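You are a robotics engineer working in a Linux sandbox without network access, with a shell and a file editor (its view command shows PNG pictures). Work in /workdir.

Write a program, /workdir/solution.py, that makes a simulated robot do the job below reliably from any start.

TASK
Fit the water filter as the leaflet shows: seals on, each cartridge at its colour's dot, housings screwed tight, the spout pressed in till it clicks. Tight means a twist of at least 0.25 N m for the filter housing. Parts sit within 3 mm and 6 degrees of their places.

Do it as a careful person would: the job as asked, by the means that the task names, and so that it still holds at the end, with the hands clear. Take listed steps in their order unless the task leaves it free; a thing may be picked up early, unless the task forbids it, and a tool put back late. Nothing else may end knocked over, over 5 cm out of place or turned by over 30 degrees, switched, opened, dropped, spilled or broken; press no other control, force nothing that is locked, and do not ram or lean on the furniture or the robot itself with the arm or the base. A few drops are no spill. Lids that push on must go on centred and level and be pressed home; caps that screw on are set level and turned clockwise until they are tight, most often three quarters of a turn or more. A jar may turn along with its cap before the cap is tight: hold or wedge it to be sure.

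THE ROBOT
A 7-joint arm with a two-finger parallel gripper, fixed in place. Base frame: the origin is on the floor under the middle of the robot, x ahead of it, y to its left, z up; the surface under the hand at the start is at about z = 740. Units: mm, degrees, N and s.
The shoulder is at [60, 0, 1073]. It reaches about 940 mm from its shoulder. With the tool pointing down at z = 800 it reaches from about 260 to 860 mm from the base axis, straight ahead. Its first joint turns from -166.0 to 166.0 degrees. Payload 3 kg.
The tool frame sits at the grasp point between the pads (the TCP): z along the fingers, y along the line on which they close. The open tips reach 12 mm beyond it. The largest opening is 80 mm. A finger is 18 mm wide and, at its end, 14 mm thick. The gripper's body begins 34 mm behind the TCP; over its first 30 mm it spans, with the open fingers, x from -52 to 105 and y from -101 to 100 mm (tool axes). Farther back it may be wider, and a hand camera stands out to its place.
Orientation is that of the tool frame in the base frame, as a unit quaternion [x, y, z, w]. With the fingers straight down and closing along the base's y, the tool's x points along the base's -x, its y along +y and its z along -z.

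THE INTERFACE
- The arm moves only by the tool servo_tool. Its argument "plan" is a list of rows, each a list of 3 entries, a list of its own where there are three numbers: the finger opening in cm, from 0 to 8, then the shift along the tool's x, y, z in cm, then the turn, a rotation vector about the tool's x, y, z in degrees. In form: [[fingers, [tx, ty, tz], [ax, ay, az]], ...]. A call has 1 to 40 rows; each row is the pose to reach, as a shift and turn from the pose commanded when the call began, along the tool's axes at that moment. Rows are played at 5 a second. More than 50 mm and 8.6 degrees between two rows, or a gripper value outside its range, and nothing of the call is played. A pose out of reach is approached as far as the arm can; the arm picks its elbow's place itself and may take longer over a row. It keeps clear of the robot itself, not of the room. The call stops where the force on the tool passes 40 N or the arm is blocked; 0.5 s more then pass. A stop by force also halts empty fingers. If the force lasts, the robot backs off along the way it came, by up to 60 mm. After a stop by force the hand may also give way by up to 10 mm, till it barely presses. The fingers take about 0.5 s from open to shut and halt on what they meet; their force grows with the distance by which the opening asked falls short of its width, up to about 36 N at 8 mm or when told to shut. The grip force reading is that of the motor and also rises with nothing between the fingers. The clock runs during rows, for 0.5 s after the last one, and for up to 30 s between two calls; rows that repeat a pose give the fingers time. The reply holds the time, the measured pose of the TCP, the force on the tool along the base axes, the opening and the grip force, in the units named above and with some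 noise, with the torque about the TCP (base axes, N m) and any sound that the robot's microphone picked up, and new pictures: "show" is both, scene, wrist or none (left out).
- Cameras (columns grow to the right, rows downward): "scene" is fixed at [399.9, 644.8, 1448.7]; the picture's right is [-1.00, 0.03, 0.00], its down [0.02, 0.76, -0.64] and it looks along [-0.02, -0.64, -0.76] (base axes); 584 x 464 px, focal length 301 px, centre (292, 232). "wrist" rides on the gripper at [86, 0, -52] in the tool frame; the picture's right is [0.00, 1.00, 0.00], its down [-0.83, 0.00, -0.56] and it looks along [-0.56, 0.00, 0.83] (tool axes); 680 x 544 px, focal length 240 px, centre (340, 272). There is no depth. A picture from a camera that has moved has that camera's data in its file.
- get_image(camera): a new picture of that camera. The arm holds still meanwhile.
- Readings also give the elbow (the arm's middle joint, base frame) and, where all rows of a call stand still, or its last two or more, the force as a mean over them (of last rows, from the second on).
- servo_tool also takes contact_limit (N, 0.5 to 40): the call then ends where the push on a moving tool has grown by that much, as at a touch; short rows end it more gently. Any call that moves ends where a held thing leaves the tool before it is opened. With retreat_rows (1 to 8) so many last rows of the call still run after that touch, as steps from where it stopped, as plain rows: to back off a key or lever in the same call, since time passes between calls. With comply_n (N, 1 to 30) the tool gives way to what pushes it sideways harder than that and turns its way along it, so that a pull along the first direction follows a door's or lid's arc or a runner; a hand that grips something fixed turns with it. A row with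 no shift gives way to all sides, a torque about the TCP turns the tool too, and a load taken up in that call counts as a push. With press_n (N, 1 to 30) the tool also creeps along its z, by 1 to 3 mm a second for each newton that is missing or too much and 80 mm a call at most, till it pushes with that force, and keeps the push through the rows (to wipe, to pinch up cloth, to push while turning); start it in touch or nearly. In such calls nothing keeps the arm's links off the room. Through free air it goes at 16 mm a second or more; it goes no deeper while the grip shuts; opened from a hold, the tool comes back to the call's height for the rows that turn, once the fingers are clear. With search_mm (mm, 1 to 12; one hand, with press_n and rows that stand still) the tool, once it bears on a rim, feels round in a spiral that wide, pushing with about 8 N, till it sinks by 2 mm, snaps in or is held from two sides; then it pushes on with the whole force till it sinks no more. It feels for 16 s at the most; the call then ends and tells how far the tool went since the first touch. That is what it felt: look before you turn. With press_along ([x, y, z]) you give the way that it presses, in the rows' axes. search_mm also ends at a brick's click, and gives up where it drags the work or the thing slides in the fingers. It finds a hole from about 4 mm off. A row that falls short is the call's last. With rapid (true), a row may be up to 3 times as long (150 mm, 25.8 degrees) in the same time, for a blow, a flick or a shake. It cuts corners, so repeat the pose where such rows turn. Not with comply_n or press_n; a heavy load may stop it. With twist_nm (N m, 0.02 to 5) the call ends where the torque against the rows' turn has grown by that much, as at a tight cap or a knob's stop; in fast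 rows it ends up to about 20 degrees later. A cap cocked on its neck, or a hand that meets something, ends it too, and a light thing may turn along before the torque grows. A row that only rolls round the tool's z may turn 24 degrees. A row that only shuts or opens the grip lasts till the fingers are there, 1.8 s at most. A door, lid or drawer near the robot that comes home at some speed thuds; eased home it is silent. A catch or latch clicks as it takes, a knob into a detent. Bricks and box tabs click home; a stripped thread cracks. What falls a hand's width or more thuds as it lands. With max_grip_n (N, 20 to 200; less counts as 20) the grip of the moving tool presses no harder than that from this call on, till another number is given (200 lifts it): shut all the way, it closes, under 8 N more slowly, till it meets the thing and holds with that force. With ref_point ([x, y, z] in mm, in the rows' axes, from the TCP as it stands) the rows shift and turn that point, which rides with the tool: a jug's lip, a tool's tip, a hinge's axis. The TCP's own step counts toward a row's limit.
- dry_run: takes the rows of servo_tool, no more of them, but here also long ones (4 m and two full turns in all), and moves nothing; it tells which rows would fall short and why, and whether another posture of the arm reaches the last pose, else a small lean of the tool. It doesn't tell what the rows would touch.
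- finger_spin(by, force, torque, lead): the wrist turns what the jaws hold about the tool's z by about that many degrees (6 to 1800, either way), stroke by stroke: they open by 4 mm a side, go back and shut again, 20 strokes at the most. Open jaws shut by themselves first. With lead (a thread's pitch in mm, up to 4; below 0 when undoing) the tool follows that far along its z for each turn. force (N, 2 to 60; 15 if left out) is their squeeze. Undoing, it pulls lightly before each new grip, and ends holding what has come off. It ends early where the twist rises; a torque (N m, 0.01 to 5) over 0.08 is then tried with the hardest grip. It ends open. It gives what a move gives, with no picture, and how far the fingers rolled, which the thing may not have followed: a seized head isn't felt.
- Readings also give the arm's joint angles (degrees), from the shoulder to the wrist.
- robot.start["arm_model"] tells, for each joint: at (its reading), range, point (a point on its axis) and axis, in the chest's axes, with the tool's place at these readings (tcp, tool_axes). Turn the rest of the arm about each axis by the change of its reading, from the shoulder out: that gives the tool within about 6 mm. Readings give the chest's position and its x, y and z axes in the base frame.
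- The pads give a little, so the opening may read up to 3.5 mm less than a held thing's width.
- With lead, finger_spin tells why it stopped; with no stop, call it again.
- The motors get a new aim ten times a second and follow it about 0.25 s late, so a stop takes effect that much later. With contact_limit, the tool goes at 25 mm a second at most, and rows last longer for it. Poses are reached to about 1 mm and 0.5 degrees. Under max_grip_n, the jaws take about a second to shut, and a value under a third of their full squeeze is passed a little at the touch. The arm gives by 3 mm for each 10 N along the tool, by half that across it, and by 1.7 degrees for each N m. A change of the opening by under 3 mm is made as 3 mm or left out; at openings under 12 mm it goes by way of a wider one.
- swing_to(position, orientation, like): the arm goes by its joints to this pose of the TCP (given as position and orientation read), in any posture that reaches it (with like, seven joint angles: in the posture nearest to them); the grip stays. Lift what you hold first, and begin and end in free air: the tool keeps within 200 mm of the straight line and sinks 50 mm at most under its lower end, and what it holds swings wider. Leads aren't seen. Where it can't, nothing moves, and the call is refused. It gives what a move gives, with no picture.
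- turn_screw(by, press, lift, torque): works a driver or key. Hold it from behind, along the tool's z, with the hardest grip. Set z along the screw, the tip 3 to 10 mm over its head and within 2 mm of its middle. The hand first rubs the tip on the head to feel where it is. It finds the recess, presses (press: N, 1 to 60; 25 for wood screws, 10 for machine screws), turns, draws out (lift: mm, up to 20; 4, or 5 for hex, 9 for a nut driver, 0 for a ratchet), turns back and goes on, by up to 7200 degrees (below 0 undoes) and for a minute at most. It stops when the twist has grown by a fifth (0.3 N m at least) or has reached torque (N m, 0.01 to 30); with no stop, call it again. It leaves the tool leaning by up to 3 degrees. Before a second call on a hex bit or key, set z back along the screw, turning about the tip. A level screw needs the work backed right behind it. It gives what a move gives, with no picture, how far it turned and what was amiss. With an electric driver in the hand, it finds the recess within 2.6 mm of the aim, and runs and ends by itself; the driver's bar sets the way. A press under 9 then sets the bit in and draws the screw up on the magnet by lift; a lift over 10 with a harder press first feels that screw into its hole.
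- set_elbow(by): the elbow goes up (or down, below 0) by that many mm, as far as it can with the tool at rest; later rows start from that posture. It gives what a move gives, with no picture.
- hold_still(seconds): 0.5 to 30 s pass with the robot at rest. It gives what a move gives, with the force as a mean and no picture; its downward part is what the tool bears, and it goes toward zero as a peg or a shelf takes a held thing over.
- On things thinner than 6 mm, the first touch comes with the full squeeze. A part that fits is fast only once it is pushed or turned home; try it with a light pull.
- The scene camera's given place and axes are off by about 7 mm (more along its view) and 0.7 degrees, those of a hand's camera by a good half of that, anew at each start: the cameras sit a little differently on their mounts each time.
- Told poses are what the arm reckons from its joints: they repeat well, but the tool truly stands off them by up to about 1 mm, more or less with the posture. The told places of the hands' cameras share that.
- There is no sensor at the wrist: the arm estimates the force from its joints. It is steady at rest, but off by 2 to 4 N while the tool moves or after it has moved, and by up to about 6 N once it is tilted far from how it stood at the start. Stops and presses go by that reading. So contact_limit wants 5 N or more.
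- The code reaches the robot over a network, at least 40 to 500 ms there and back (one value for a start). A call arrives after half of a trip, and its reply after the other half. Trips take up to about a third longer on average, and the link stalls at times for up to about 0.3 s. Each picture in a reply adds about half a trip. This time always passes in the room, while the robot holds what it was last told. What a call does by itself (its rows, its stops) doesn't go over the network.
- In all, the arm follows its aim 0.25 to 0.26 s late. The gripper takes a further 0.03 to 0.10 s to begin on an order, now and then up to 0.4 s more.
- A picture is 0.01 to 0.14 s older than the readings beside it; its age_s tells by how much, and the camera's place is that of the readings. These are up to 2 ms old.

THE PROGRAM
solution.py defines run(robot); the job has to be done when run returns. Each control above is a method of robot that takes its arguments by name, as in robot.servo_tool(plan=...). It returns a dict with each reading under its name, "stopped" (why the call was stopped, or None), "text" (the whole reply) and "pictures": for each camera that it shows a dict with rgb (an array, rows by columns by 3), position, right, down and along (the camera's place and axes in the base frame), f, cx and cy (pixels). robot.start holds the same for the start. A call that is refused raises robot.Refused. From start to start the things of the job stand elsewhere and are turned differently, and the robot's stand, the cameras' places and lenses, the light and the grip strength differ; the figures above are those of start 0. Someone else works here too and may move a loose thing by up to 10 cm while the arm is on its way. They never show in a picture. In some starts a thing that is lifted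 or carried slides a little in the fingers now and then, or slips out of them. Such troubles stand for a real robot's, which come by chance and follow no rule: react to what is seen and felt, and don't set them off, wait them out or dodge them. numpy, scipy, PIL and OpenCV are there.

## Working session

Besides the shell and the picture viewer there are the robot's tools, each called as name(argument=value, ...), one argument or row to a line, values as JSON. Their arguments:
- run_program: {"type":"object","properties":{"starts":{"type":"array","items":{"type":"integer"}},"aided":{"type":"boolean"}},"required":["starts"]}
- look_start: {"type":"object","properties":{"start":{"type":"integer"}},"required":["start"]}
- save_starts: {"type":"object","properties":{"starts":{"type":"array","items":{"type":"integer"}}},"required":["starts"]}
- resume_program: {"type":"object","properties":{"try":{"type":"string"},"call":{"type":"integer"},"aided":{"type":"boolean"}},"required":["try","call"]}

Start 0 reads:
t: 0.0
position: [288.3, 379.1, 1035.3]
orientation: [-0.001, 1.0, -0.001, 0.0]
force: [0.0, 0.0, 0.0]
moment: [0.0, 0.0, 0.0]
width: 79.9
grip_force: 0.0
joint angles: [58.1, -15.6, 0.8, 141.3, 0.3, 54.4, 58.6]
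elbow: [56.1, -3.8, 1399.9]
chest position: [0.1, -0.0, 1072.9]
chest axes: [[1.0, 0.0004, 0.0], [-0.0004, 1.0, 0.0], [0.0, 0.0, 1.0]]
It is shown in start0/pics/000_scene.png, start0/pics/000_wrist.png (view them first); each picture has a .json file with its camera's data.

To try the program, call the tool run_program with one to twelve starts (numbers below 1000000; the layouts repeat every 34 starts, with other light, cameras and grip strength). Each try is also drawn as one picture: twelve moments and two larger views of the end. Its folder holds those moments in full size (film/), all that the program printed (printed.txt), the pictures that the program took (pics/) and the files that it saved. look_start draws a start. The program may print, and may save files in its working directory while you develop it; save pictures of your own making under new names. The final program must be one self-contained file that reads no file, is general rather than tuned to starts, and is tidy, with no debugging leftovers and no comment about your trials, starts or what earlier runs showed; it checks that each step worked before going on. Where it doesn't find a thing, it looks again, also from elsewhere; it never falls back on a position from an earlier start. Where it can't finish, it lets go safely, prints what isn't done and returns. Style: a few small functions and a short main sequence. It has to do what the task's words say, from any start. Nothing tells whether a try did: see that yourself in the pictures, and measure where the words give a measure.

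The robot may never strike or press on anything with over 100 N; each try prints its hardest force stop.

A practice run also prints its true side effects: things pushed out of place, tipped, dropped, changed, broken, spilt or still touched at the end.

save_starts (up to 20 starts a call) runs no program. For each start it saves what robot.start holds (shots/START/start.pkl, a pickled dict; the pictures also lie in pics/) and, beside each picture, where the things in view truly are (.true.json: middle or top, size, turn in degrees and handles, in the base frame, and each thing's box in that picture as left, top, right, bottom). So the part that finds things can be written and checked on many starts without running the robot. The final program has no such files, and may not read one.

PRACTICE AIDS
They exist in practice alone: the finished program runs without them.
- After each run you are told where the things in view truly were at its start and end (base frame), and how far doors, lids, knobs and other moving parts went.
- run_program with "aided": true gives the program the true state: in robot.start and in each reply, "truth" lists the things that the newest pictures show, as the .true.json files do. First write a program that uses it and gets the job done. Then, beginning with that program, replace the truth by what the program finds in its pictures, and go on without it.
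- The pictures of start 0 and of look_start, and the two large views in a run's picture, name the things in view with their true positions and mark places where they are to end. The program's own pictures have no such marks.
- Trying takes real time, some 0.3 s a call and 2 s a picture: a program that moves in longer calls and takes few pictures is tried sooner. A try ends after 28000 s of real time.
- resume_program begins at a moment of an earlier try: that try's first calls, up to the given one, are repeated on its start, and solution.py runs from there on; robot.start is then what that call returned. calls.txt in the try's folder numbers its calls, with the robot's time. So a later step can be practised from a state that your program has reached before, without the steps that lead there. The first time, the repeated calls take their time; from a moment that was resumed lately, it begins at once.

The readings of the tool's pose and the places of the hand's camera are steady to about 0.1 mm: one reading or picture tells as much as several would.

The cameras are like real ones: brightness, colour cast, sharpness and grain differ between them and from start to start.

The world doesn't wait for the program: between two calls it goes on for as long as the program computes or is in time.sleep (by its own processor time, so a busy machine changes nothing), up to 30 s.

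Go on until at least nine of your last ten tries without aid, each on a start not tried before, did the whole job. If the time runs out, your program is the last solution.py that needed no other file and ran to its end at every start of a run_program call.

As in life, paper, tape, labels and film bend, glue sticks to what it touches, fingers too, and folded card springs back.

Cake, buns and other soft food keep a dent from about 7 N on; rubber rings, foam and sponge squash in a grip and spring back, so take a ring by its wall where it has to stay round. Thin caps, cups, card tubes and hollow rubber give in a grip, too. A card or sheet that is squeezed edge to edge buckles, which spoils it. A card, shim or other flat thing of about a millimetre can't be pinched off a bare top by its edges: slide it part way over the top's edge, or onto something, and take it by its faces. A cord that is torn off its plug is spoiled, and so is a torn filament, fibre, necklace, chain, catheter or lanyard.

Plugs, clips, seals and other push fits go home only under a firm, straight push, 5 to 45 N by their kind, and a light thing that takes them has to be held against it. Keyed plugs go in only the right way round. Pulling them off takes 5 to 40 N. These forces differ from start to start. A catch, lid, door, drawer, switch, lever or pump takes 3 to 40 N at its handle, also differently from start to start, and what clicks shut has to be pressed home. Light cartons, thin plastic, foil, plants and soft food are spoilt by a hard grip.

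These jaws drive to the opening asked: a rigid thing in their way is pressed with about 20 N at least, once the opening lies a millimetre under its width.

```bash
cd /workdir; ls -laR . | head -50; cat start0/pics/*.json; nproc; free -g; python3 -c "import cv2, scipy, numpy; print(cv2.__version__, scipy.__version__, numpy.__version__)"
```

```text
.:
total 16
drwxr-xr-x  4 agent agent 4096 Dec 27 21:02 .
drwxr-xr-x 22 root  root  4096 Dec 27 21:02 ..
drwxr-xr-x  2 agent agent 4096 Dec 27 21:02 pics
drwxr-xr-x  3 agent agent 4096 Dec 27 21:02 start0

./pics:
total 8
drwxr-xr-x 2 agent agent 4096 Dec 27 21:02 .
drwxr-xr-x 4 agent agent 4096 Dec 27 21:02 ..

./start0:
total 12
drwxr-xr-x 3 agent agent 4096 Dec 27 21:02 .
drwxr-xr-x 4 agent agent 4096 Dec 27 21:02 ..
drwxr-xr-x 2 agent agent 4096 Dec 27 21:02 pics

./start0/pics:
total 968
drwxr-xr-x 2 agent agent   4096 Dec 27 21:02 .
drwxr-xr-x 3 agent agent   4096 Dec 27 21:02 ..
-rw-r--r-- 1 agent agent    196 Jan  1  1970 000_scene.json
-rw-r--r-- 1 agent agent 463058 Jan  1  1970 000_scene.png
-rw-r--r-- 1 agent agent    195 Jan  1  1970 000_wrist.json
-rw-r--r-- 1 agent agent 506124 Jan  1  1970 000_wrist.png
{"position": [399.9, 644.8, 1448.7], "right": [-0.9996, 0.0283, 0.0], "down": [0.0216, 0.7645, -0.6443], "along": [-0.0182, -0.6441, -0.7648], "f": 300.6, "cx": 292.0, "cy": 232.0, "age_s": 0.068}{"position": [202.7, 378.7, 1086.8], "right": [-0.0016, 1.0, -0.0013], "down": [0.8275, 0.0021, 0.5615], "along": [0.5615, -0.0002, -0.8275], "f": 239.8, "cx": 340.0, "cy": 272.0, "age_s": 0.089}2
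               total        used        free      shared  buff/cache   available
Mem:               3           0           3           0           0           3
Swap:              0           0           0
4.12.0 1.16.1 2.3.5
```

View /workdir/start0/pics/000_scene.png

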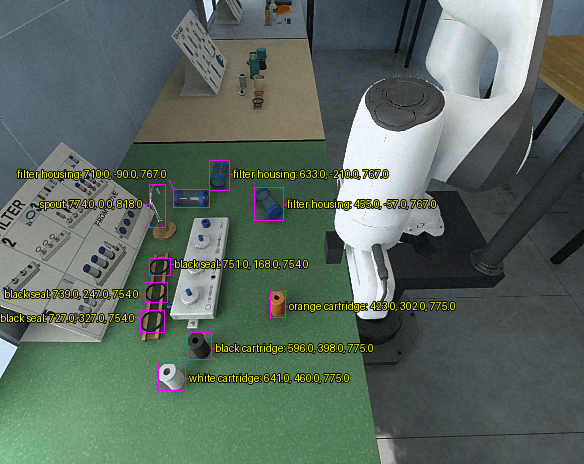

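View /workdir/start0/pics/000_wrist.png

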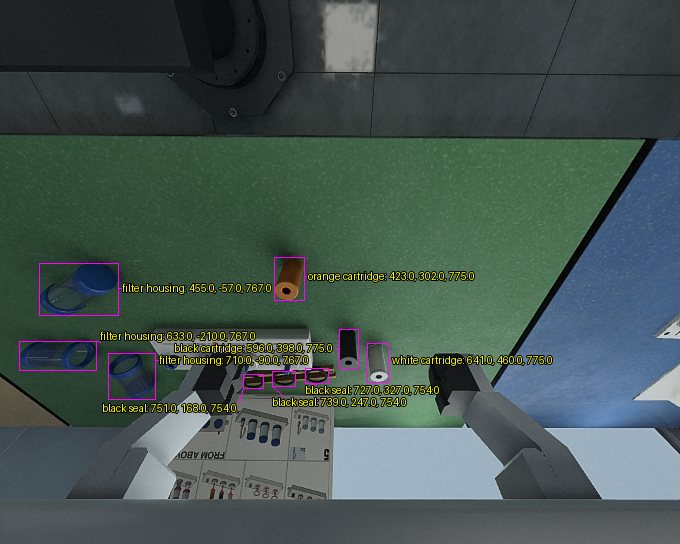

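save_starts(
  starts=[0,1,2,3,4,5,6,7,8,9,10,11,12,13,14,15,16,17,18,19],
)

```text
shots/0: start.pkl, pics/000_scene.true.json, pics/000_wrist.true.json
shots/1: start.pkl, pics/000_scene.true.json, pics/000_wrist.true.json
shots/2: start.pkl, pics/000_scene.true.json, pics/000_wrist.true.json
shots/3: start.pkl, pics/000_scene.true.json, pics/000_wrist.true.json
shots/4: start.pkl, pics/000_scene.true.json, pics/000_wrist.true.json
shots/5: start.pkl, pics/000_scene.true.json, pics/000_wrist.true.json
shots/6: start.pkl, pics/000_scene.true.json, pics/000_wrist.true.json
shots/7: start.pkl, pics/000_scene.true.json, pics/000_wrist.true.json
shots/8: start.pkl, pics/000_scene.true.json, pics/000_wrist.true.json
shots/9: start.pkl, pics/000_scene.true.json, pics/000_wrist.true.json
shots/10: start.pkl, pics/000_scene.true.json, pics/000_wrist.true.json
shots/11: start.pkl, pics/000_scene.true.json, pics/000_wrist.true.json
shots/12: start.pkl, pics/000_scene.true.json, pics/000_wrist.true.json
shots/13: start.pkl, pics/000_scene.true.json, pics/000_wrist.true.json
shots/14: start.pkl, pics/000_scene.true.json, pics/000_wrist.true.json
shots/15: start.pkl, pics/000_scene.true.json, pics/000_wrist.true.json
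shots/16: start.pkl, pics/000_scene.true.json, pics/000_wrist.true.json
shots/17: start.pkl, pics/000_scene.true.json, pics/000_wrist.true.json
shots/18: start.pkl, pics/000_scene.true.json, pics/000_wrist.true.json
shots/19: start.pkl, pics/000_scene.true.json, pics/000_wrist.true.json
```

look_start(
  start=1,
)

```text
t: 0.0
position: [415.0, 331.1, 1023.4]
orientation: [-0.001, 1.0, 0.0, 0.0]
force: [0.0, 0.0, 0.0]
moment: [0.0, 0.0, 0.0]
width: 79.9
grip_force: 0.1
joint angles: [42.9, -7.2, 0.1, 134.4, 0.0, 52.8, 42.9]
elbow: [91.0, 28.9, 1397.0]
chest position: [-0.0, 0.1, 1073.0]
chest axes: [[1.0, 0.0004, 0.0], [-0.0004, 1.0, 0.0], [0.0, 0.0, 1.0]]
pictures: runs/002_start1/pics/000_scene.png, runs/002_start1/pics/000_wrist.png
```

```bash
cd /workdir; ls -R shots/0; cat shots/0/pics/*.true.json; python3 -c "
import pickle
s=pickle.load(open('shots/0/start.pkl','rb'))
for k,v in s.items():
    if k!='pictures': print(k,':',v)
print({k:{kk:(vv.shape if hasattr(vv,'shape') else vv) for kk,vv in v.items()} for k,v in s['pictures'].items()})
"
```

```text
shots/0:
pics
start.pkl

shots/0/pics:
000_scene.json
000_scene.png
000_scene.true.json
000_wrist.json
000_wrist.png
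000_wrist.true.json
{"time_s": 0.0, "things": [{"name": "black seal", "centre": [727.0, 327.0, 754.0], "size": [54.0, 54.0, 4.0], "yaw": -81.0, "tilt": 0, "foot_top_z": [752.0, 756.0], "box": [140, 310, 164, 332]}, {"name": "white cartridge", "centre": [641.0, 460.0, 775.0], "size": [35.0, 35.0, 70.0], "yaw": 84.0, "tilt": 0, "foot_top_z": [740.0, 810.0], "box": [158, 363, 185, 390]}, {"name": "black seal", "centre": [739.0, 247.0, 754.0], "size": [54.0, 54.0, 4.0], "yaw": -81.0, "tilt": 0, "foot_top_z": [752.0, 756.0], "box": [145, 282, 167, 302]}, {"name": "black cartridge", "centre": [596.0, 398.0, 775.0], "size": [35.0, 35.0, 70.0], "yaw": 103.0, "tilt": 0, "foot_top_z": [740.0, 810.0], "box": [187, 332, 211, 359]}, {"name": "black seal", "centre": [751.0, 168.0, 754.0], "size": [54.0, 54.0, 4.0], "yaw": -81.0, "tilt": 0, "foot_top_z": [752.0, 756.0], "box": [149, 258, 170, 275]}, {"name": "orange cartridge", "centre": [423.0, 302.0, 775.0], "size": [35.0, 35.0, 70.0], "yaw": -91.0, "tilt": 0, "foot_top_z": [740.0, 810.0], "box": [270, 291, 285, 317]}, {"name": "filter housing", "centre": [455.0, -57.0, 767.0], "size": [56.0, 56.0, 100.0], "yaw": 119.0, "tilt": 91, "foot_top_z": [738.0, 796.0], "box": [254, 187, 283, 220]}, {"name": "filter housing", "centre": [633.0, -210.0, 767.0], "size": [56.0, 56.0, 100.0], "yaw": -90.0, "tilt": 91, "foot_top_z": [738.0, 796.0], "box": [209, 160, 229, 190]}, {"name": "filter housing", "centre": [710.0, -90.0, 767.0], "size": [56.0, 56.0, 100.0], "yaw": -6.0, "tilt": 91, "foot_top_z": [738.0, 796.0], "box": [173, 189, 209, 207]}, {"name": "spout", "centre": [774.0, 0.0, 818.0], "size": [18.0, 74.0, 141.0], "yaw": 1.0, "tilt": 1, "foot_top_z": [746.0, 889.0], "box": [149, 184, 165, 227]}]}{"time_s": 0.0, "things": [{"name": "black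 seal", "centre": [727.0, 327.0, 754.0], "size": [54.0, 54.0, 4.0], "yaw": -81.0, "tilt": 0, "foot_top_z": [752.0, 756.0], "box": [305, 368, 328, 383]}, {"name": "white cartridge", "centre": [641.0, 460.0, 775.0], "size": [35.0, 35.0, 70.0], "yaw": 84.0, "tilt": 0, "foot_top_z": [740.0, 810.0], "box": [367, 343, 388, 382]}, {"name": "black seal", "centre": [739.0, 247.0, 754.0], "size": [54.0, 54.0, 4.0], "yaw": -81.0, "tilt": 0, "foot_top_z": [752.0, 756.0], "box": [272, 371, 295, 386]}, {"name": "black cartridge", "centre": [596.0, 398.0, 775.0], "size": [35.0, 35.0, 70.0], "yaw": 103.0, "tilt": 0, "foot_top_z": [740.0, 810.0], "box": [339, 329, 358, 368]}, {"name": "black seal", "centre": [751.0, 168.0, 754.0], "size": [54.0, 54.0, 4.0], "yaw": -81.0, "tilt": 0, "foot_top_z": [752.0, 756.0], "box": [243, 374, 263, 388]}, {"name": "orange cartridge", "centre": [423.0, 302.0, 775.0], "size": [35.0, 35.0, 70.0], "yaw": -91.0, "tilt": 0, "foot_top_z": [740.0, 810.0], "box": [274, 257, 304, 300]}, {"name": "filter housing", "centre": [455.0, -57.0, 767.0], "size": [56.0, 56.0, 100.0], "yaw": 119.0, "tilt": 91, "foot_top_z": [738.0, 796.0], "box": [39, 263, 118, 315]}, {"name": "filter housing", "centre": [633.0, -210.0, 767.0], "size": [56.0, 56.0, 100.0], "yaw": -90.0, "tilt": 91, "foot_top_z": [738.0, 796.0], "box": [19, 341, 96, 370]}, {"name": "filter housing", "centre": [710.0, -90.0, 767.0], "size": [56.0, 56.0, 100.0], "yaw": -6.0, "tilt": 91, "foot_top_z": [738.0, 796.0], "box": [108, 353, 155, 399]}, {"name": "spout", "centre": [774.0, 0.0, 818.0], "size": [18.0, 74.0, 141.0], "yaw": 1.0, "tilt": 1, "foot_top_z": [746.0, 889.0]}]}stopped : None
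text : t: 0.0
position: [288.3, 379.1, 1035.3]
orientation: [-0.001, 1.0, -0.001, 0.0]
force: [0.0, 0.0, 0.0]
moment: [0.0, 0.0, 0.0]
width: 79.9
grip_force: 0.0
joint angles: [58.1, -15.6, 0.8, 141.3, 0.3, 54.4, 58.6]
elbow: [56.1, -3.8, 1399.9]
chest position: [0.1, -0.0, 1072.9]
chest axes: [[1.0, 0.0004, 0.0], [-0.0004, 1.0, 0.0], [0.0, 0.0, 1.0]]
t : 0.0
position : [288.3, 379.1, 1035.3]
orientation : [-0.001, 1.0, -0.001, 0.0]
force : [0.0, 0.0, 0.0]
moment : [0.0, 0.0, 0.0]
width : 79.9
grip_force : 0.0
joint angles : [58.1, -15.6, 0.8, 141.3, 0.3, 54.4, 58.6]
elbow : [56.1, -3.8, 1399.9]
chest position : [0.1, -0.0, 1072.9]
chest axes : [[1.0, 0.0004, 0.0], [-0.0004, 1.0, 0.0], [0.0, 0.0, 1.0]]
arm_model : {'at': [58.09, -15.58, 0.77, 141.27, 0.26, 54.38, 58.64], 'range': [[-164.0, 164.0], [-99.0, 99.0], [-164.0, 164.0], [6.0, 174.0], [-164.0, 164.0], [-33.0, 179.0], [-209.0, 119.0]], 'point': [[60.0, 0.0, 0.0], [60.0, 0.0, 0.0], [15.1, -72.1, 304.4], [56.2, -4.0, 326.5], [243.0, 303.7, 169.5], [243.0, 303.7, 169.5], [288.7, 378.8, 62.4]], 'axis': [[0.0, 0.0, 1.0], [-0.8489, 0.5286, 0.0], [-0.142, -0.228, 0.9632], [-0.8557, 0.5175, -0.0036], [0.4221, 0.6939, -0.5834], [-0.8543, 0.5197, 0.0], [-0.0006, -0.001, -1.0]], 'slides': [False, False, False, False, False, False, False], 'tcp': [288.6, 378.7, -37.6], 'tool_axes': [[-1.0, -0.0007, 0.0006], [-0.0007, 1.0, -0.001], [-0.0006, -0.001, -1.0]]}
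{'scene': {'position': (3,), 'right': (3,), 'down': (3,), 'along': (3,), 'f': 300.6, 'cx': 292.0, 'cy': 232.0, 'age_s': 0.068, 'rgb': (464, 584, 3)}, 'wrist': {'position': (3,), 'right': (3,), 'down': (3,), 'along': (3,), 'f': 239.8, 'cx': 340.0, 'cy': 272.0, 'age_s': 0.089, 'rgb': (544, 680, 3)}}
```

View /workdir/runs/002_start1/pics/000_scene.png

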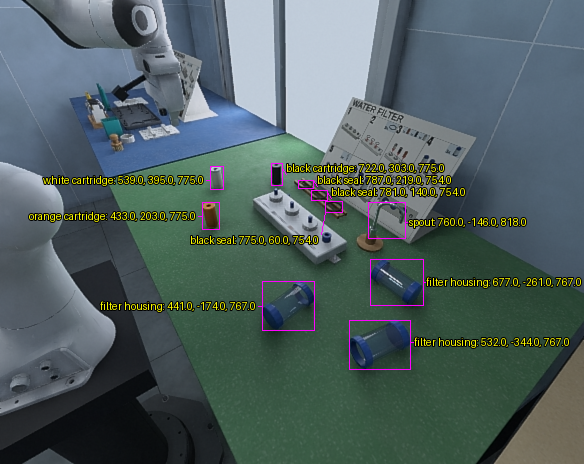

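View /workdir/runs/002_start1/pics/000_wrist.png

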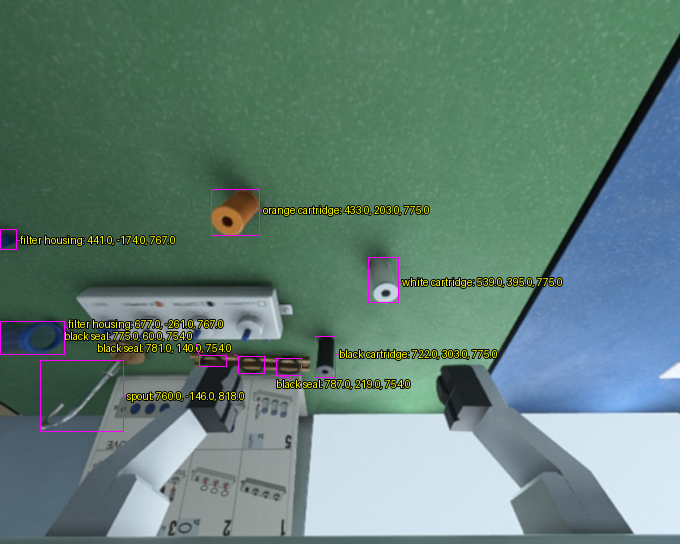

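```bash
cd /workdir; mkdir -p v; cat > mont.py <<'E'
import sys, cv2, numpy as np
def mont(files, out, cols=4, scale=1.0, labels=None):
    ims=[cv2.imread(f) if isinstance(f,str) else f for f in files]
    ims=[cv2.resize(i,None,fx=scale,fy=scale,interpolation=cv2.INTER_AREA if scale<1 else cv2.INTER_CUBIC) for i in ims]
    h=max(i.shape[0] for i in ims); w=max(i.shape[1] for i in ims)
    rows=(len(ims)+cols-1)//cols
    M=np.zeros((rows*h,cols*w,3),np.uint8)
    for k,i in enumerate(ims):
        i=i.copy()
        t=labels[k] if labels else (files[k].split('/')[-1] if isinstance(files[k],str) else str(k))
        cv2.putText(i,str(t),(4,16),0,0.5,(0,255,255),1)
        M[k//cols*h:k//cols*h+i.shape[0],k%cols*w:k%cols*w+i.shape[1]]=i
    cv2.imwrite(out,M)
if __name__=='__main__':
    mont(sys.argv[4:],sys.argv[1],int(sys.argv[2]),float(sys.argv[3]))
E
python3 -c "
from mont import mont
mont([f'shots/{i}/pics/000_scene.png' for i in range(12)],'v/m1.png',4,0.85,list(range(12)))
"
python3 - <<'E'
import json,pickle
for i in range(20):
    T={}
    for c in ('scene','wrist'):
        for t in json.load(open(f'/workdir/shots/{i}/pics/000_{c}.true.json'))['things']:
            T[(t['name'],tuple(t['centre']))]=t
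    s=pickle.load(open(f'/workdir/shots/{i}/start.pkl','rb'))
    print(i,s['position'],s['chest position'],s['pictures']['scene']['position'],s['pictures']['scene']['f'],s['pictures']['wrist']['f'])
    print('   ',' '.join(f"{k[0].replace('cartridge','c').replace('filter ','').replace('black seal','seal')}({k[1][0]:.0f},{k[1][1]:.0f},{k[1][2]:.0f}|{T[k]['yaw']:.0f},{T[k]['tilt']})" for k in sorted(T)))
    if i<20: print('   ',{k[0]:T[k]['size'] for k in T}.values())
E
```

```text
0 [288.3, 379.1, 1035.3] [0.1, -0.0, 1072.9] [ 399.9  644.8 1448.7] 300.6 239.8
    black c(596,398,775|103,0) seal(727,327,754|-81,0) seal(739,247,754|-81,0) seal(751,168,754|-81,0) housing(455,-57,767|119,91) housing(633,-210,767|-90,91) housing(710,-90,767|-6,91) orange c(423,302,775|-91,0) spout(774,0,818|1,1) white c(641,460,775|84,0)
    dict_values([[54.0, 54.0, 4.0], [35.0, 35.0, 70.0], [35.0, 35.0, 70.0], [35.0, 35.0, 70.0], [56.0, 56.0, 100.0], [18.0, 74.0, 141.0]])
1 [415.0, 331.1, 1023.4] [-0.0, 0.1, 1073.0] [ 223.7 -494.8 1290. ] 300.1 239.8
    black c(722,303,775|169,0) seal(775,60,754|-94,0) seal(781,140,754|-94,0) seal(787,219,754|-94,0) housing(441,-174,767|-173,91) housing(532,-344,767|-10,91) housing(677,-261,767|-85,91) orange c(433,203,775|-19,0) spout(760,-146,818|18,1) white c(539,395,775|-154,0)
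    dict_values([[54.0, 54.0, 4.0], [35.0, 35.0, 70.0], [35.0, 35.0, 70.0], [35.0, 35.0, 70.0], [56.0, 56.0, 100.0], [18.0, 74.0, 141.0]])
2 [170.6, -400.0, 1107.8] [0.1, -0.2, 1072.8] [ 221.3 -644.3 1289.3] 236.7 239.8
    black c(911,-83,775|88,0) seal(726,-344,754|-132,0) seal(779,-285,754|-132,0) seal(833,-225,754|-132,0) housing(419,-447,790|-145,0) housing(447,-280,767|57,91) housing(526,-542,767|67,91) orange c(680,-45,775|5,0) spout(608,-432,818|-60,1) white c(845,-34,775|66,0)
    dict_values([[54.0, 54.0, 4.0], [35.0, 35.0, 70.0], [35.0, 35.0, 70.0], [35.0, 35.0, 70.0], [56.0, 56.0, 100.0], [18.0, 74.0, 141.0]])
3 [386.0, -97.0, 1109.1] [-0.1, -0.1, 1073.0] [  55.8  496.3 1450.6] 243.7 239.8
    black c(724,496,775|178,0) seal(749,244,754|-90,0) seal(749,324,754|-90,0) seal(749,404,754|-90,0) housing(487,85,767|-4,91) housing(563,-40,767|-168,91) housing(690,16,767|84,91) orange c(504,444,775|180,0) spout(750,95,818|-4,1) white c(566,543,775|-131,0)
    dict_values([[54.0, 54.0, 4.0], [35.0, 35.0, 70.0], [35.0, 35.0, 70.0], [35.0, 35.0, 70.0], [56.0, 56.0, 100.0], [18.0, 74.0, 141.0]])
4 [199.4, -396.3, 1023.8] [0.0, -0.1, 1073.0] [ 397.6 -499.1 1447.2] 236.6 239.8
    black c(583,-447,775|50,0) seal(415,-668,754|-128,0) seal(464,-604,754|-128,0) seal(513,-541,754|-128,0) housing(116,-595,767|-50,91) housing(118,-768,767|-34,91) housing(205,-745,790|-135,0) orange c(389,-280,775|104,0) seal rest(464,-604,746|-128,0) spout(307,-766,818|-57,1) white c(622,-276,775|60,0)
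    dict_values([[54.0, 54.0, 4.0], [35.0, 35.0, 70.0], [35.0, 35.0, 70.0], [35.0, 35.0, 70.0], [56.0, 56.0, 100.0], [18.0, 74.0, 141.0], [250.0, 38.0, 12.0]])
5 [432.7, 1.2, 1063.5] [-0.1, -0.1, 1073.0] [ 404.6 -496.6 1449.2] 226.7 239.8
    black c(577,238,775|-109,0) seal(822,24,754|-90,0) seal(822,104,754|-90,0) seal(822,184,754|-90,0) housing(553,-242,767|40,91) housing(768,-263,767|48,91) housing(769,-383,767|-15,91) orange c(518,158,775|160,0) spout(802,-145,818|7,1) white c(705,335,775|-96,0)
    dict_values([[54.0, 54.0, 4.0], [35.0, 35.0, 70.0], [35.0, 35.0, 70.0], [35.0, 35.0, 70.0], [56.0, 56.0, 100.0], [18.0, 74.0, 141.0]])
6 [354.6, 331.0, 1107.4] [0.0, 0.2, 1072.9] [ 398.9 -494.6 1449. ] 272.3 239.8
    black c(650,447,775|179,0) seal(724,145,754|-102,0) seal(740,223,754|-102,0) seal(757,302,754|-102,0) housing(557,-144,767|-14,91) housing(676,-221,767|76,91) housing(688,-94,790|-92,0) orange c(575,337,775|25,0) spout(752,-34,818|11,1) white c(584,498,775|-155,0)
    dict_values([[54.0, 54.0, 4.0], [35.0, 35.0, 70.0], [35.0, 35.0, 70.0], [35.0, 35.0, 70.0], [56.0, 56.0, 100.0], [18.0, 74.0, 141.0]])
7 [390.0, 56.9, 1081.6] [0.1, -0.1, 1073.0] [ 224.4  495.5 1289.9] 279.3 239.8
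    black c(723,416,775|145,0) seal(761,138,754|-92,0) seal(764,218,754|-92,0) seal(767,298,754|-92,0) housing(485,-67,767|179,91) housing(614,-190,767|172,91) housing(827,-165,767|-17,91) orange c(526,284,775|-122,0) spout(714,-3,818|-22,1) white c(534,446,775|46,0)
    dict_values([[54.0, 54.0, 4.0], [35.0, 35.0, 70.0], [35.0, 35.0, 70.0], [35.0, 35.0, 70.0], [56.0, 56.0, 100.0], [18.0, 74.0, 141.0]])
8 [358.5, 114.6, 1108.7] [0.1, -0.0, 1073.0] [ 402.  -644.6 1449.3] 291.5 239.8
    black c(620,422,775|-149,0) seal(730,140,754|-97,0) seal(739,220,754|-97,0) seal(748,299,754|-97,0) housing(568,-56,767|-149,91) housing(575,-205,767|-78,91) housing(764,-182,767|93,91) orange c(456,389,775|96,0) spout(751,-15,818|12,1) white c(542,508,775|145,0)
    dict_values([[54.0, 54.0, 4.0], [35.0, 35.0, 70.0], [35.0, 35.0, 70.0], [35.0, 35.0, 70.0], [56.0, 56.0, 100.0], [18.0, 74.0, 141.0]])
9 [364.7, 319.7, 1088.2] [-0.1, -0.0, 1072.8] [  56.6 -496.5 1451.7] 240.4 239.8
    black c(659,505,775|21,0) seal(721,317,754|-96,0) seal(729,396,754|-96,0) seal(738,476,754|-96,0) housing(524,-74,767|154,91) housing(555,69,767|-171,91) housing(723,-26,790|-70,0) orange c(519,362,775|-170,0) spout(757,97,818|11,1) white c(436,483,775|-35,0)
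    dict_values([[54.0, 54.0, 4.0], [35.0, 35.0, 70.0], [35.0, 35.0, 70.0], [35.0, 35.0, 70.0], [56.0, 56.0, 100.0], [18.0, 74.0, 141.0]])
10 [533.2, 13.4, 1025.9] [0.0, 0.1, 1073.1] [ 223.9 -494.2 1290.7] 276.7 239.8
    black c(702,401,775|42,0) seal(730,307,754|-80,0) seal(745,228,754|-80,0) seal(759,150,754|-80,0) housing(515,-66,767|-24,91) housing(563,-202,767|-156,91) housing(743,-127,767|-39,91) orange c(512,414,775|-48,0) seal rest(745,228,746|-80,0) spout(732,10,818|6,1) spout stand(729,40,754|-84,0) white c(637,493,775|-125,0)
    dict_values([[54.0, 54.0, 4.0], [35.0, 35.0, 70.0], [35.0, 35.0, 70.0], [35.0, 35.0, 70.0], [56.0, 56.0, 100.0], [18.0, 74.0, 141.0], [70.0, 70.0, 28.0], [250.0, 38.0, 12.0]])
11 [426.3, -66.4, 1048.6] [-0.1, 0.1, 1073.1] [ 403.5 -497.  1448.2] 247.2 239.8
    black c(848,-98,775|-129,0) seal(747,-323,754|-128,0) seal(797,-260,754|-128,0) seal(846,-197,754|-128,0) housing(394,-408,767|-84,91) housing(509,-252,767|-121,91) housing(562,-477,790|-118,0) orange c(671,19,775|52,0) spout(642,-419,818|-47,1) white c(833,28,775|25,0)
    dict_values([[54.0, 54.0, 4.0], [35.0, 35.0, 70.0], [35.0, 35.0, 70.0], [35.0, 35.0, 70.0], [56.0, 56.0, 100.0], [18.0, 74.0, 141.0]])
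12 [400.3, 261.6, 1031.2] [-0.1, -0.0, 1073.0] [  53.2 -493.3 1451.5] 230.2 239.8
    black c(660,387,775|-112,0) seal(760,286,754|-90,0) seal(760,366,754|-90,0) seal(761,206,754|-90,0) housing(461,110,767|-15,91) housing(584,-211,767|171,91) housing(707,-93,767|90,91) orange c(468,280,775|-77,0) spout(723,9,818|-13,1) white c(541,451,775|-14,0)
    dict_values([[54.0, 54.0, 4.0], [35.0, 35.0, 70.0], [35.0, 35.0, 70.0], [35.0, 35.0, 70.0], [56.0, 56.0, 100.0], [18.0, 74.0, 141.0]])
13 [355.1, 210.8, 1107.1] [0.0, 0.2, 1073.1] [ 400.6  496.1 1287.8] 195.7 239.8
    black c(705,594,775|120,0) seal(715,303,754|-109,0) seal(742,378,754|-109,0) seal(768,454,754|-109,0) housing(453,81,767|73,91) housing(618,-139,767|-135,91) housing(717,-4,767|-128,91) orange c(530,583,775|-159,0) spout(749,113,818|2,1) white c(648,675,775|20,0)
    dict_values([[54.0, 54.0, 4.0], [35.0, 35.0, 70.0], [35.0, 35.0, 70.0], [35.0, 35.0, 70.0], [56.0, 56.0, 100.0], [18.0, 74.0, 141.0]])
14 [387.1, 137.3, 1090.5] [-0.0, 0.2, 1072.9] [ 401.8 -494.8 1449. ] 234.8 239.8
    black c(807,360,775|54,0) seal(782,83,754|-102,0) seal(799,161,754|-102,0) seal(816,239,754|-102,0) housing(570,14,767|-81,91) housing(597,-190,767|89,91) housing(745,-184,767|17,91) orange c(633,288,775|162,0) spout(772,-58,818|1,1) white c(591,458,775|31,0)
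    dict_values([[54.0, 54.0, 4.0], [35.0, 35.0, 70.0], [35.0, 35.0, 70.0], [35.0, 35.0, 70.0], [56.0, 56.0, 100.0], [18.0, 74.0, 141.0]])
15 [538.7, -33.3, 1101.2] [0.0, 0.0, 1073.0] [ 402.5 -494.6 1289.4] 230.8 239.8
    black c(608,209,775|-152,0) seal(719,-7,754|-101,0) seal(734,72,754|-101,0) seal(749,150,754|-101,0) housing(460,-337,767|7,91) housing(588,-357,767|-180,91) housing(702,-451,767|110,91) orange c(486,132,775|89,0) seal rest(734,72,746|-101,0) spout(742,-219,818|1,1) spout stand(741,-189,754|-89,0) white c(494,193,775|68,0)
    dict_values([[54.0, 54.0, 4.0], [35.0, 35.0, 70.0], [35.0, 35.0, 70.0], [35.0, 35.0, 70.0], [56.0, 56.0, 100.0], [18.0, 74.0, 141.0], [250.0, 38.0, 12.0], [70.0, 70.0, 28.0]])
16 [399.8, 273.9, 1006.0] [0.0, 0.0, 1072.9] [ 403.2 -494.9 1289.5] 265.9 239.8
    black c(740,348,775|-122,0) seal(719,102,754|-94,0) seal(725,181,754|-94,0) seal(730,261,754|-94,0) housing(473,-165,767|-95,91) housing(716,-248,767|-180,91) housing(725,-350,767|-172,91) orange c(493,193,775|145,0) seal rest(725,181,746|-94,0) spout(755,-123,818|-3,1) white c(736,451,775|-121,0)
    dict_values([[54.0, 54.0, 4.0], [35.0, 35.0, 70.0], [35.0, 35.0, 70.0], [35.0, 35.0, 70.0], [56.0, 56.0, 100.0], [18.0, 74.0, 141.0], [250.0, 38.0, 12.0]])
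17 [398.1, 393.9, 1040.8] [0.2, -0.0, 1073.1] [  55.5 -497.8 1449.4] 225.3 239.8
    black c(740,289,775|127,0) seal(808,278,754|-89,0) seal(810,198,754|-89,0) seal(811,118,754|-89,0) housing(620,-105,767|40,91) housing(720,-264,767|47,91) housing(762,-132,767|0,91) orange c(608,427,775|-134,0) spout(805,-37,818|2,1) white c(772,405,775|21,0)
    dict_values([[54.0, 54.0, 4.0], [35.0, 35.0, 70.0], [35.0, 35.0, 70.0], [35.0, 35.0, 70.0], [56.0, 56.0, 100.0], [18.0, 74.0, 141.0]])
18 [370.3, -90.3, 1112.0] [0.0, 0.1, 1072.9] [ 401.3 -495.5 1448.3] 260.9 239.8
    black c(692,235,775|-75,0) seal(755,31,754|-92,0) seal(759,111,754|-92,0) seal(762,191,754|-92,0) housing(505,-134,767|-164,91) housing(629,-321,767|-93,91) housing(675,-185,767|-48,91) orange c(623,291,775|71,0) spout(760,-110,818|0,1) white c(538,271,775|-99,0)
    dict_values([[54.0, 54.0, 4.0], [35.0, 35.0, 70.0], [35.0, 35.0, 70.0], [35.0, 35.0, 70.0], [56.0, 56.0, 100.0], [18.0, 74.0, 141.0]])
19 [315.2, -207.5, 1111.5] [0.0, -0.1, 1073.1] [ 401.5 -493.1 1290.9] 228.7 239.8
    black c(631,475,775|-17,0) seal(752,152,754|-92,0) seal(755,232,754|-92,0) seal(757,312,754|-92,0) housing(558,-80,767|-139,91) housing(723,-199,767|-166,91) housing(736,-109,790|-92,0) orange c(547,264,775|54,0) spout(727,-2,818|-18,1) white c(547,458,775|166,0)
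    dict_values([[54.0, 54.0, 4.0], [35.0, 35.0, 70.0], [35.0, 35.0, 70.0], [35.0, 35.0, 70.0], [56.0, 56.0, 100.0], [18.0, 74.0, 141.0]])
```

View /workdir/v/m1.png

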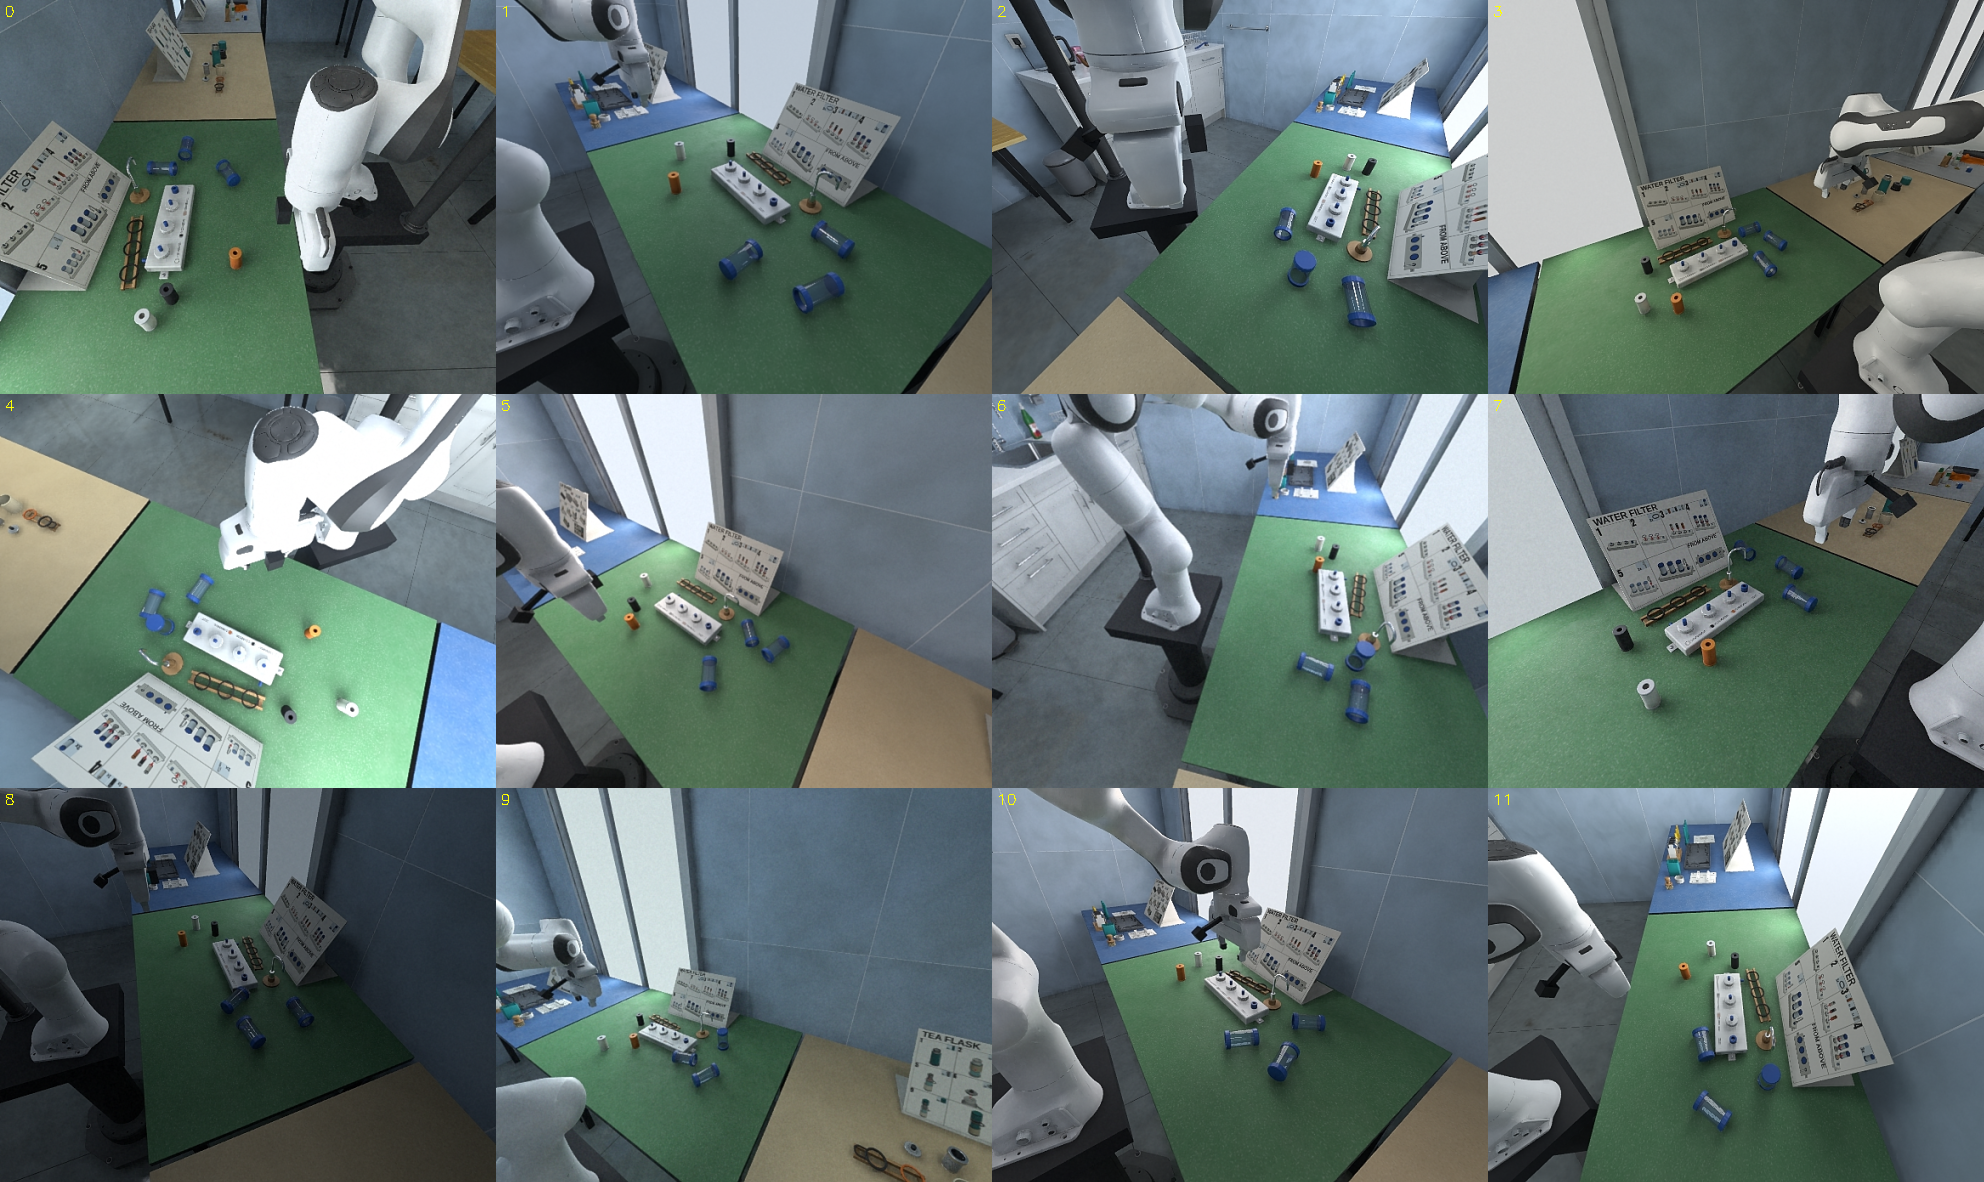

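save_starts(
  starts=[20,21,22,23,24,25,26,27,28,29,30,31,32,33],
)

```text
shots/20: start.pkl, pics/000_scene.true.json, pics/000_wrist.true.json
shots/21: start.pkl, pics/000_scene.true.json, pics/000_wrist.true.json
shots/22: start.pkl, pics/000_scene.true.json, pics/000_wrist.true.json
shots/23: start.pkl, pics/000_scene.true.json, pics/000_wrist.true.json
shots/24: start.pkl, pics/000_scene.true.json, pics/000_wrist.true.json
shots/25: start.pkl, pics/000_scene.true.json, pics/000_wrist.true.json
shots/26: start.pkl, pics/000_scene.true.json, pics/000_wrist.true.json
shots/27: start.pkl, pics/000_scene.true.json, pics/000_wrist.true.json
shots/28: start.pkl, pics/000_scene.true.json, pics/000_wrist.true.json
shots/29: start.pkl, pics/000_scene.true.json, pics/000_wrist.true.json
shots/30: start.pkl, pics/000_scene.true.json, pics/000_wrist.true.json
shots/31: start.pkl, pics/000_scene.true.json, pics/000_wrist.true.json
shots/32: start.pkl, pics/000_scene.true.json, pics/000_wrist.true.json
shots/33: start.pkl, pics/000_scene.true.json, pics/000_wrist.true.json
```

```bash
cd /workdir; cat > solution.py <<'E'
import numpy as np
from scipy.spatial.transform import Rotation as Rot

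def frame(z, x):
    z=np.array(z,float); z/=np.linalg.norm(z)
    x=np.array(x,float); x=x-z*(x@z); x/=np.linalg.norm(x)
    return np.column_stack([x,np.cross(z,x),z])

class Arm:
    def __init__(s, robot):
        s.r=robot; s.last=robot.start; s.grip=8.0
        s.p=np.array(s.last['position'],float); s.R=Rot.from_quat(s.last['orientation']).as_matrix()
    def move(s,p,R=None,show='none',**kw):
        R=s.R if R is None else R
        p=np.array(p,float)
        d=s.R.T@(p-s.p); w=Rot.from_matrix(s.R.T@R).as_rotvec(degrees=True)
        n=int(max(1,np.ceil(np.linalg.norm(d)/40),np.ceil(np.linalg.norm(w)/8)))
        plan=[[s.grip,list(d*k/n/10),list(w*k/n)] for k in range(1,n+1)]
        plan.append(plan[-1])
        s.last=s.r.servo_tool(plan=plan,show=show,**kw)
        s.p,s.R=p,R
        print(p,s.last['text'].replace('\n',' | '))
        return s.last

def cam_pose(target, dist, along, up):
    # tool pose so that the wrist camera looks at target along `along`
    C=np.column_stack([[0,1,0],[-.8275,0,-.5615],[-.5615,0,.8275]])
    a=np.array(along,float); a/=np.linalg.norm(a)
    dn=np.array(up,float); dn=dn-a*(dn@a); dn/=np.linalg.norm(dn)
    W=np.column_stack([np.cross(dn,a),dn,a])
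    R=W@C.T
    R=Rot.from_matrix(R).as_matrix()
    return np.array(target)-a*dist-R@np.array([86,0,-52]),R

def run(robot):
    a=Arm(robot)
    D=frame([0,0,-1],[-1,0,0])
    a.move([560,150,1050],D,show='both')
    a.move([620,230,950],D,show='both')
    a.move([620,100,950],D,show='both')
    a.move([640,200,860],D,show='both')
    a.move([640,200,1050],D)
    R=frame([.35,0,-1],[-1,0,0])
    a.move([720,250,1000],R,show='both')
    a.move([780,330,960],R,show='both')
    a.move([790,220,960],R,show='both')
    a.move([800,120,960],R,show='both')
    a.move([700,-20,950],D,show='both')
    a.move([450,-57,880],D,show='both')
E
```

```text
(no output)
```

run_program(
  starts=[0],
  aided=true,
)

```text
start 0: the program ran to its end; ended at 20 s after 11 calls; force stops 0; side effects: none; picture: runs/004_start0/film.png
truly, at the start (base frame, mm): black seal middle [727.0, 327.0, 754.0], turned -81.0 degrees; white cartridge middle [641.0, 460.0, 775.0], turned 84.0 degrees; black seal middle [739.0, 247.0, 754.0], turned -81.0 degrees; black cartridge middle [596.0, 398.0, 775.0], turned 103.0 degrees; black seal middle [751.0, 168.0, 754.0], turned -81.0 degrees; orange cartridge middle [423.0, 302.0, 775.0], turned -91.0 degrees; filter housing middle [455.0, -57.0, 767.0], turned 119.0 degrees; filter housing middle [633.0, -210.0, 767.0], turned -90.0 degrees; filter housing middle [710.0, -90.0, 767.0], turned -6.0 degrees; spout middle [774.0, 0.0, 818.0], turned 1.0 degrees
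truly, at the end (base frame, mm): black seal middle [727.0, 327.0, 754.0], turned -81.0 degrees; white cartridge middle [641.0, 460.0, 775.0], turned 84.0 degrees; black seal middle [739.0, 247.0, 754.0], turned -81.0 degrees; black cartridge middle [596.0, 398.0, 775.0], turned 103.0 degrees; black seal middle [751.0, 168.0, 754.0], turned -81.0 degrees; orange cartridge middle [423.0, 302.0, 775.0], turned -91.0 degrees; filter housing middle [455.0, -57.0, 767.0], turned 119.0 degrees; filter housing middle [633.0, -210.0, 767.0], turned -90.0 degrees; filter housing middle [710.0, -90.0, 767.0], turned -6.0 degrees; spout middle [774.0, 0.0, 818.0], turned 1.0 degrees; spout stand middle [773.0, 29.0, 754.0], turned -89.0 degrees; seal rest middle [739.0, 247.0, 746.0], turned -81.0 degrees
joint angles: [41.3, 24.8, -21.7, 103.2, 3.0, 36.0, 20.8] | elbow: [232.1, 110.0, 1328.0] | joints allow a turn about the tool's z of: [130.0, -250.0] | chest position: [0.1, -0.0, 1072.9] | chest axes: [[1.0, 0.0, 0.0], [0.0, 1.0, 0.0], [0.0, 0.0, 1.0]]
[780. 330. 960.] t: 12.2 | position: [779.7, 329.3, 959.2] | orientation: [0.002, 0.986, 0.001, 0.168] | force: [2.6, -0.2, 1.2] | moment: [0.09, 0.19, 0.0] | width: 79.9 | grip_force: 0.0 | joint angles: [40.7, 43.9, -20.1, 78.3, 7.3, 42.6, 23.6] | elbow: [287.1, 158.1, 1247.0] | joints allow a turn about the tool's z of: [110.0, -260.0] | chest position: [0.1, -0.0, 1072.9] | chest axes: [[1.0, 0.0, 0.0], [0.0, 1.0, 0.0], [0.0, 0.0, 1.0]]
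[790. 220. 960.] t: 13.8 | position: [789.9, 218.8, 960.0] | orientation: [0.002, 0.986, 0.001, 0.168] | force: [2.7, 0.0, -0.3] | moment: [-0.11, 0.26, 0.0] | width: 79.9 | grip_force: 0.1 | joint angles: [33.3, 37.3, -19.2, 89.3, 8.7, 36.9, 13.8] | elbow: [287.0, 116.1, 1277.0] | joints allow a turn about the tool's z of: [120.0, -250.0] | chest position: [0.1, -0.0, 1072.9] | chest axes: [[1.0, -0.0001, 0.0], [0.0001, 1.0, 0.0], [0.0, 0.0, 1.0]]
[800. 120. 960.] t: 15.3 | position: [799.8, 118.6, 959.6] | orientation: [0.002, 0.986, 0.001, 0.168] | force: [2.6, -0.6, 1.4] | moment: [0.05, 0.27, -0.15] | width: 79.9 | grip_force: 0.1 | joint angles: [24.7, 34.7, -17.7, 93.5, 11.1, 34.5, 3.8] | elbow: [292.9, 79.0, 1287.8] | joints allow a turn about the tool's z of: [130.0, -240.0] | chest position: [0.1, -0.0, 1072.9] | chest axes: [[1.0, -0.0001, 0.0], [0.0001, 1.0, 0.0], [0.0, 0.0, 1.0]]
[700. -20. 950.] t: 17.2 | position: [699.4, -21.6, 949.5] | orientation: [0.0, 1.0, 0.0, -0.001] | force: [1.2, 0.0, -1.3] | moment: [0.03, 0.08, -0.02] | width: 79.9 | grip_force: 0.0 | joint angles: [17.5, 24.7, -21.4, 105.1, 11.2, 52.3, -9.1] | elbow: [262.1, 32.0, 1328.0] | joints allow a turn about the tool's z of: [150.0, -210.0] | chest position: [0.1, -0.0, 1072.9] | chest axes: [[1.0, -0.0001, 0.0], [0.0001, 1.0, 0.0], [0.0, 0.0, 1.0]]
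[450. -57. 880.] t: 19.5 | position: [449.5, -56.9, 879.3] | orientation: [-0.001, 1.0, 0.0, 0.0] | force: [1.0, 1.1, 1.6] | moment: [-0.04, -0.01, 0.02] | width: 79.9 | grip_force: 0.1 | joint angles: [16.6, -4.2, -25.7, 157.5, -4.1, 26.4, -5.5] | elbow: [119.0, -20.0, 1394.1] | joints allow a turn about the tool's z of: [120.0, -240.0] | chest position: [0.1, -0.0, 1072.9] | chest axes: [[1.0, 0.0, 0.0], [0.0, 1.0, 0.0], [0.0, 0.0, 1.0]]
```

```bash
cd /workdir; ls runs/004_start0 runs/004_start0/pics; python3 mont.py v/a.png 3 1 runs/004_start0/pics/*wrist.png; cat runs/004_start0/calls.txt; head -c 1500 runs/004_start0/printed.txt
```

```text
runs/004_start0:
calls.txt
film
film.png
pics
printed.txt
solution.py

runs/004_start0/pics:
000_scene.json
000_scene.png
000_wrist.json
000_wrist.png
001_scene.json
001_scene.png
001_wrist.json
001_wrist.png
002_scene.json
002_scene.png
002_wrist.json
002_wrist.png
003_scene.json
003_scene.png
003_wrist.json
003_wrist.png
004_scene.json
004_scene.png
004_wrist.json
004_wrist.png
006_scene.json
006_scene.png
006_wrist.json
006_wrist.png
007_scene.json
007_scene.png
007_wrist.json
007_wrist.png
008_scene.json
008_scene.png
008_wrist.json
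008_wrist.png
009_scene.json
009_scene.png
009_wrist.json
009_wrist.png
010_scene.json
010_scene.png
010_wrist.json
010_wrist.png
011_scene.json
011_scene.png
011_wrist.json
011_wrist.png
1 2.6 s servo_tool
2 4.2 s servo_tool
3 5.8 s servo_tool
4 7.5 s servo_tool
5 9.3 s servo_tool
6 10.7 s servo_tool
7 12.2 s servo_tool
8 13.8 s servo_tool
9 15.3 s servo_tool
10 17.2 s servo_tool
11 19.5 s servo_tool
[ 560.  150. 1050.] t: 2.6 | position: [560.1, 149.2, 1049.2] | orientation: [-0.001, 1.0, 0.0, -0.001] | force: [-0.3, -0.3, 0.4] | moment: [-0.05, -0.07, -0.12] | width: 79.9 | grip_force: 0.1 | joint angles: [38.8, -3.2, -22.0, 125.4, -1.4, 57.7, 17.5] | elbow: [125.1, 13.1, 1393.0] | joints allow a turn about the tool's z of: [100.0, -220.0] | chest position: [0.1, -0.0, 1072.9] | chest axes: [[1.0, -0.0001, 0.0], [0.0001, 1.0, 0.0], [0.0, 0.0, 1.0]]
[620. 230. 950.] t: 4.2 | position: [620.2, 229.2, 950.0] | orientation: [-0.001, 1.0, -0.001, -0.001] | force: [1.7, -0.4, -1.4] | moment: [0.06, 0.11, 0.04] | width: 79.9 | grip_force: 0.2 | joint angles: [42.3, 19.0, -21.2, 113.5, 8.9, 49.2, 16.2] | elbow: [210.1, 96.0, 1347.1] | joints allow a turn about the tool's z of: [130.0, -240.0] | chest position: [0.1, -0.0, 1072.9] | chest axes: [[1.0, 0.0001, 0.0], [-0.0001, 1.0, 0.0], [0.0, 0.0, 1.0]]
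[620. 100. 950.] t: 5.8 | position: [619.5, 99.5, 949.6] | orientation: [-0.001, 1.0, 0.0, 0.0] | force: [1.5, -0.7, 0.1] | moment: [0.09, 0.15, -0.05] | width: 79.9 | grip_force: 0.0 | joint angles: [34.2, 13.4, -24.7, 121.8, 7.7, 46.3, 4.6] | elbow: [200.1, 53.1, 1363.0] | joints allow a turn about the tool's z of: [140.0, -220.0] | chest position: [0.1, -0.0, 1072.9] | chest axes: [[1.0, -0.0001, 0.0], [0.0001, 1.0, 0.0], [0.0, 0.0, 1.0]]
[640. 200. 860.] t: 7.5 | position: [640.0, 199.6, 859.8] | orientation: [-0.001, 1.0, -0.001, -0.001] | force: [0.7, -0.9, -0.7] | moment: [
```

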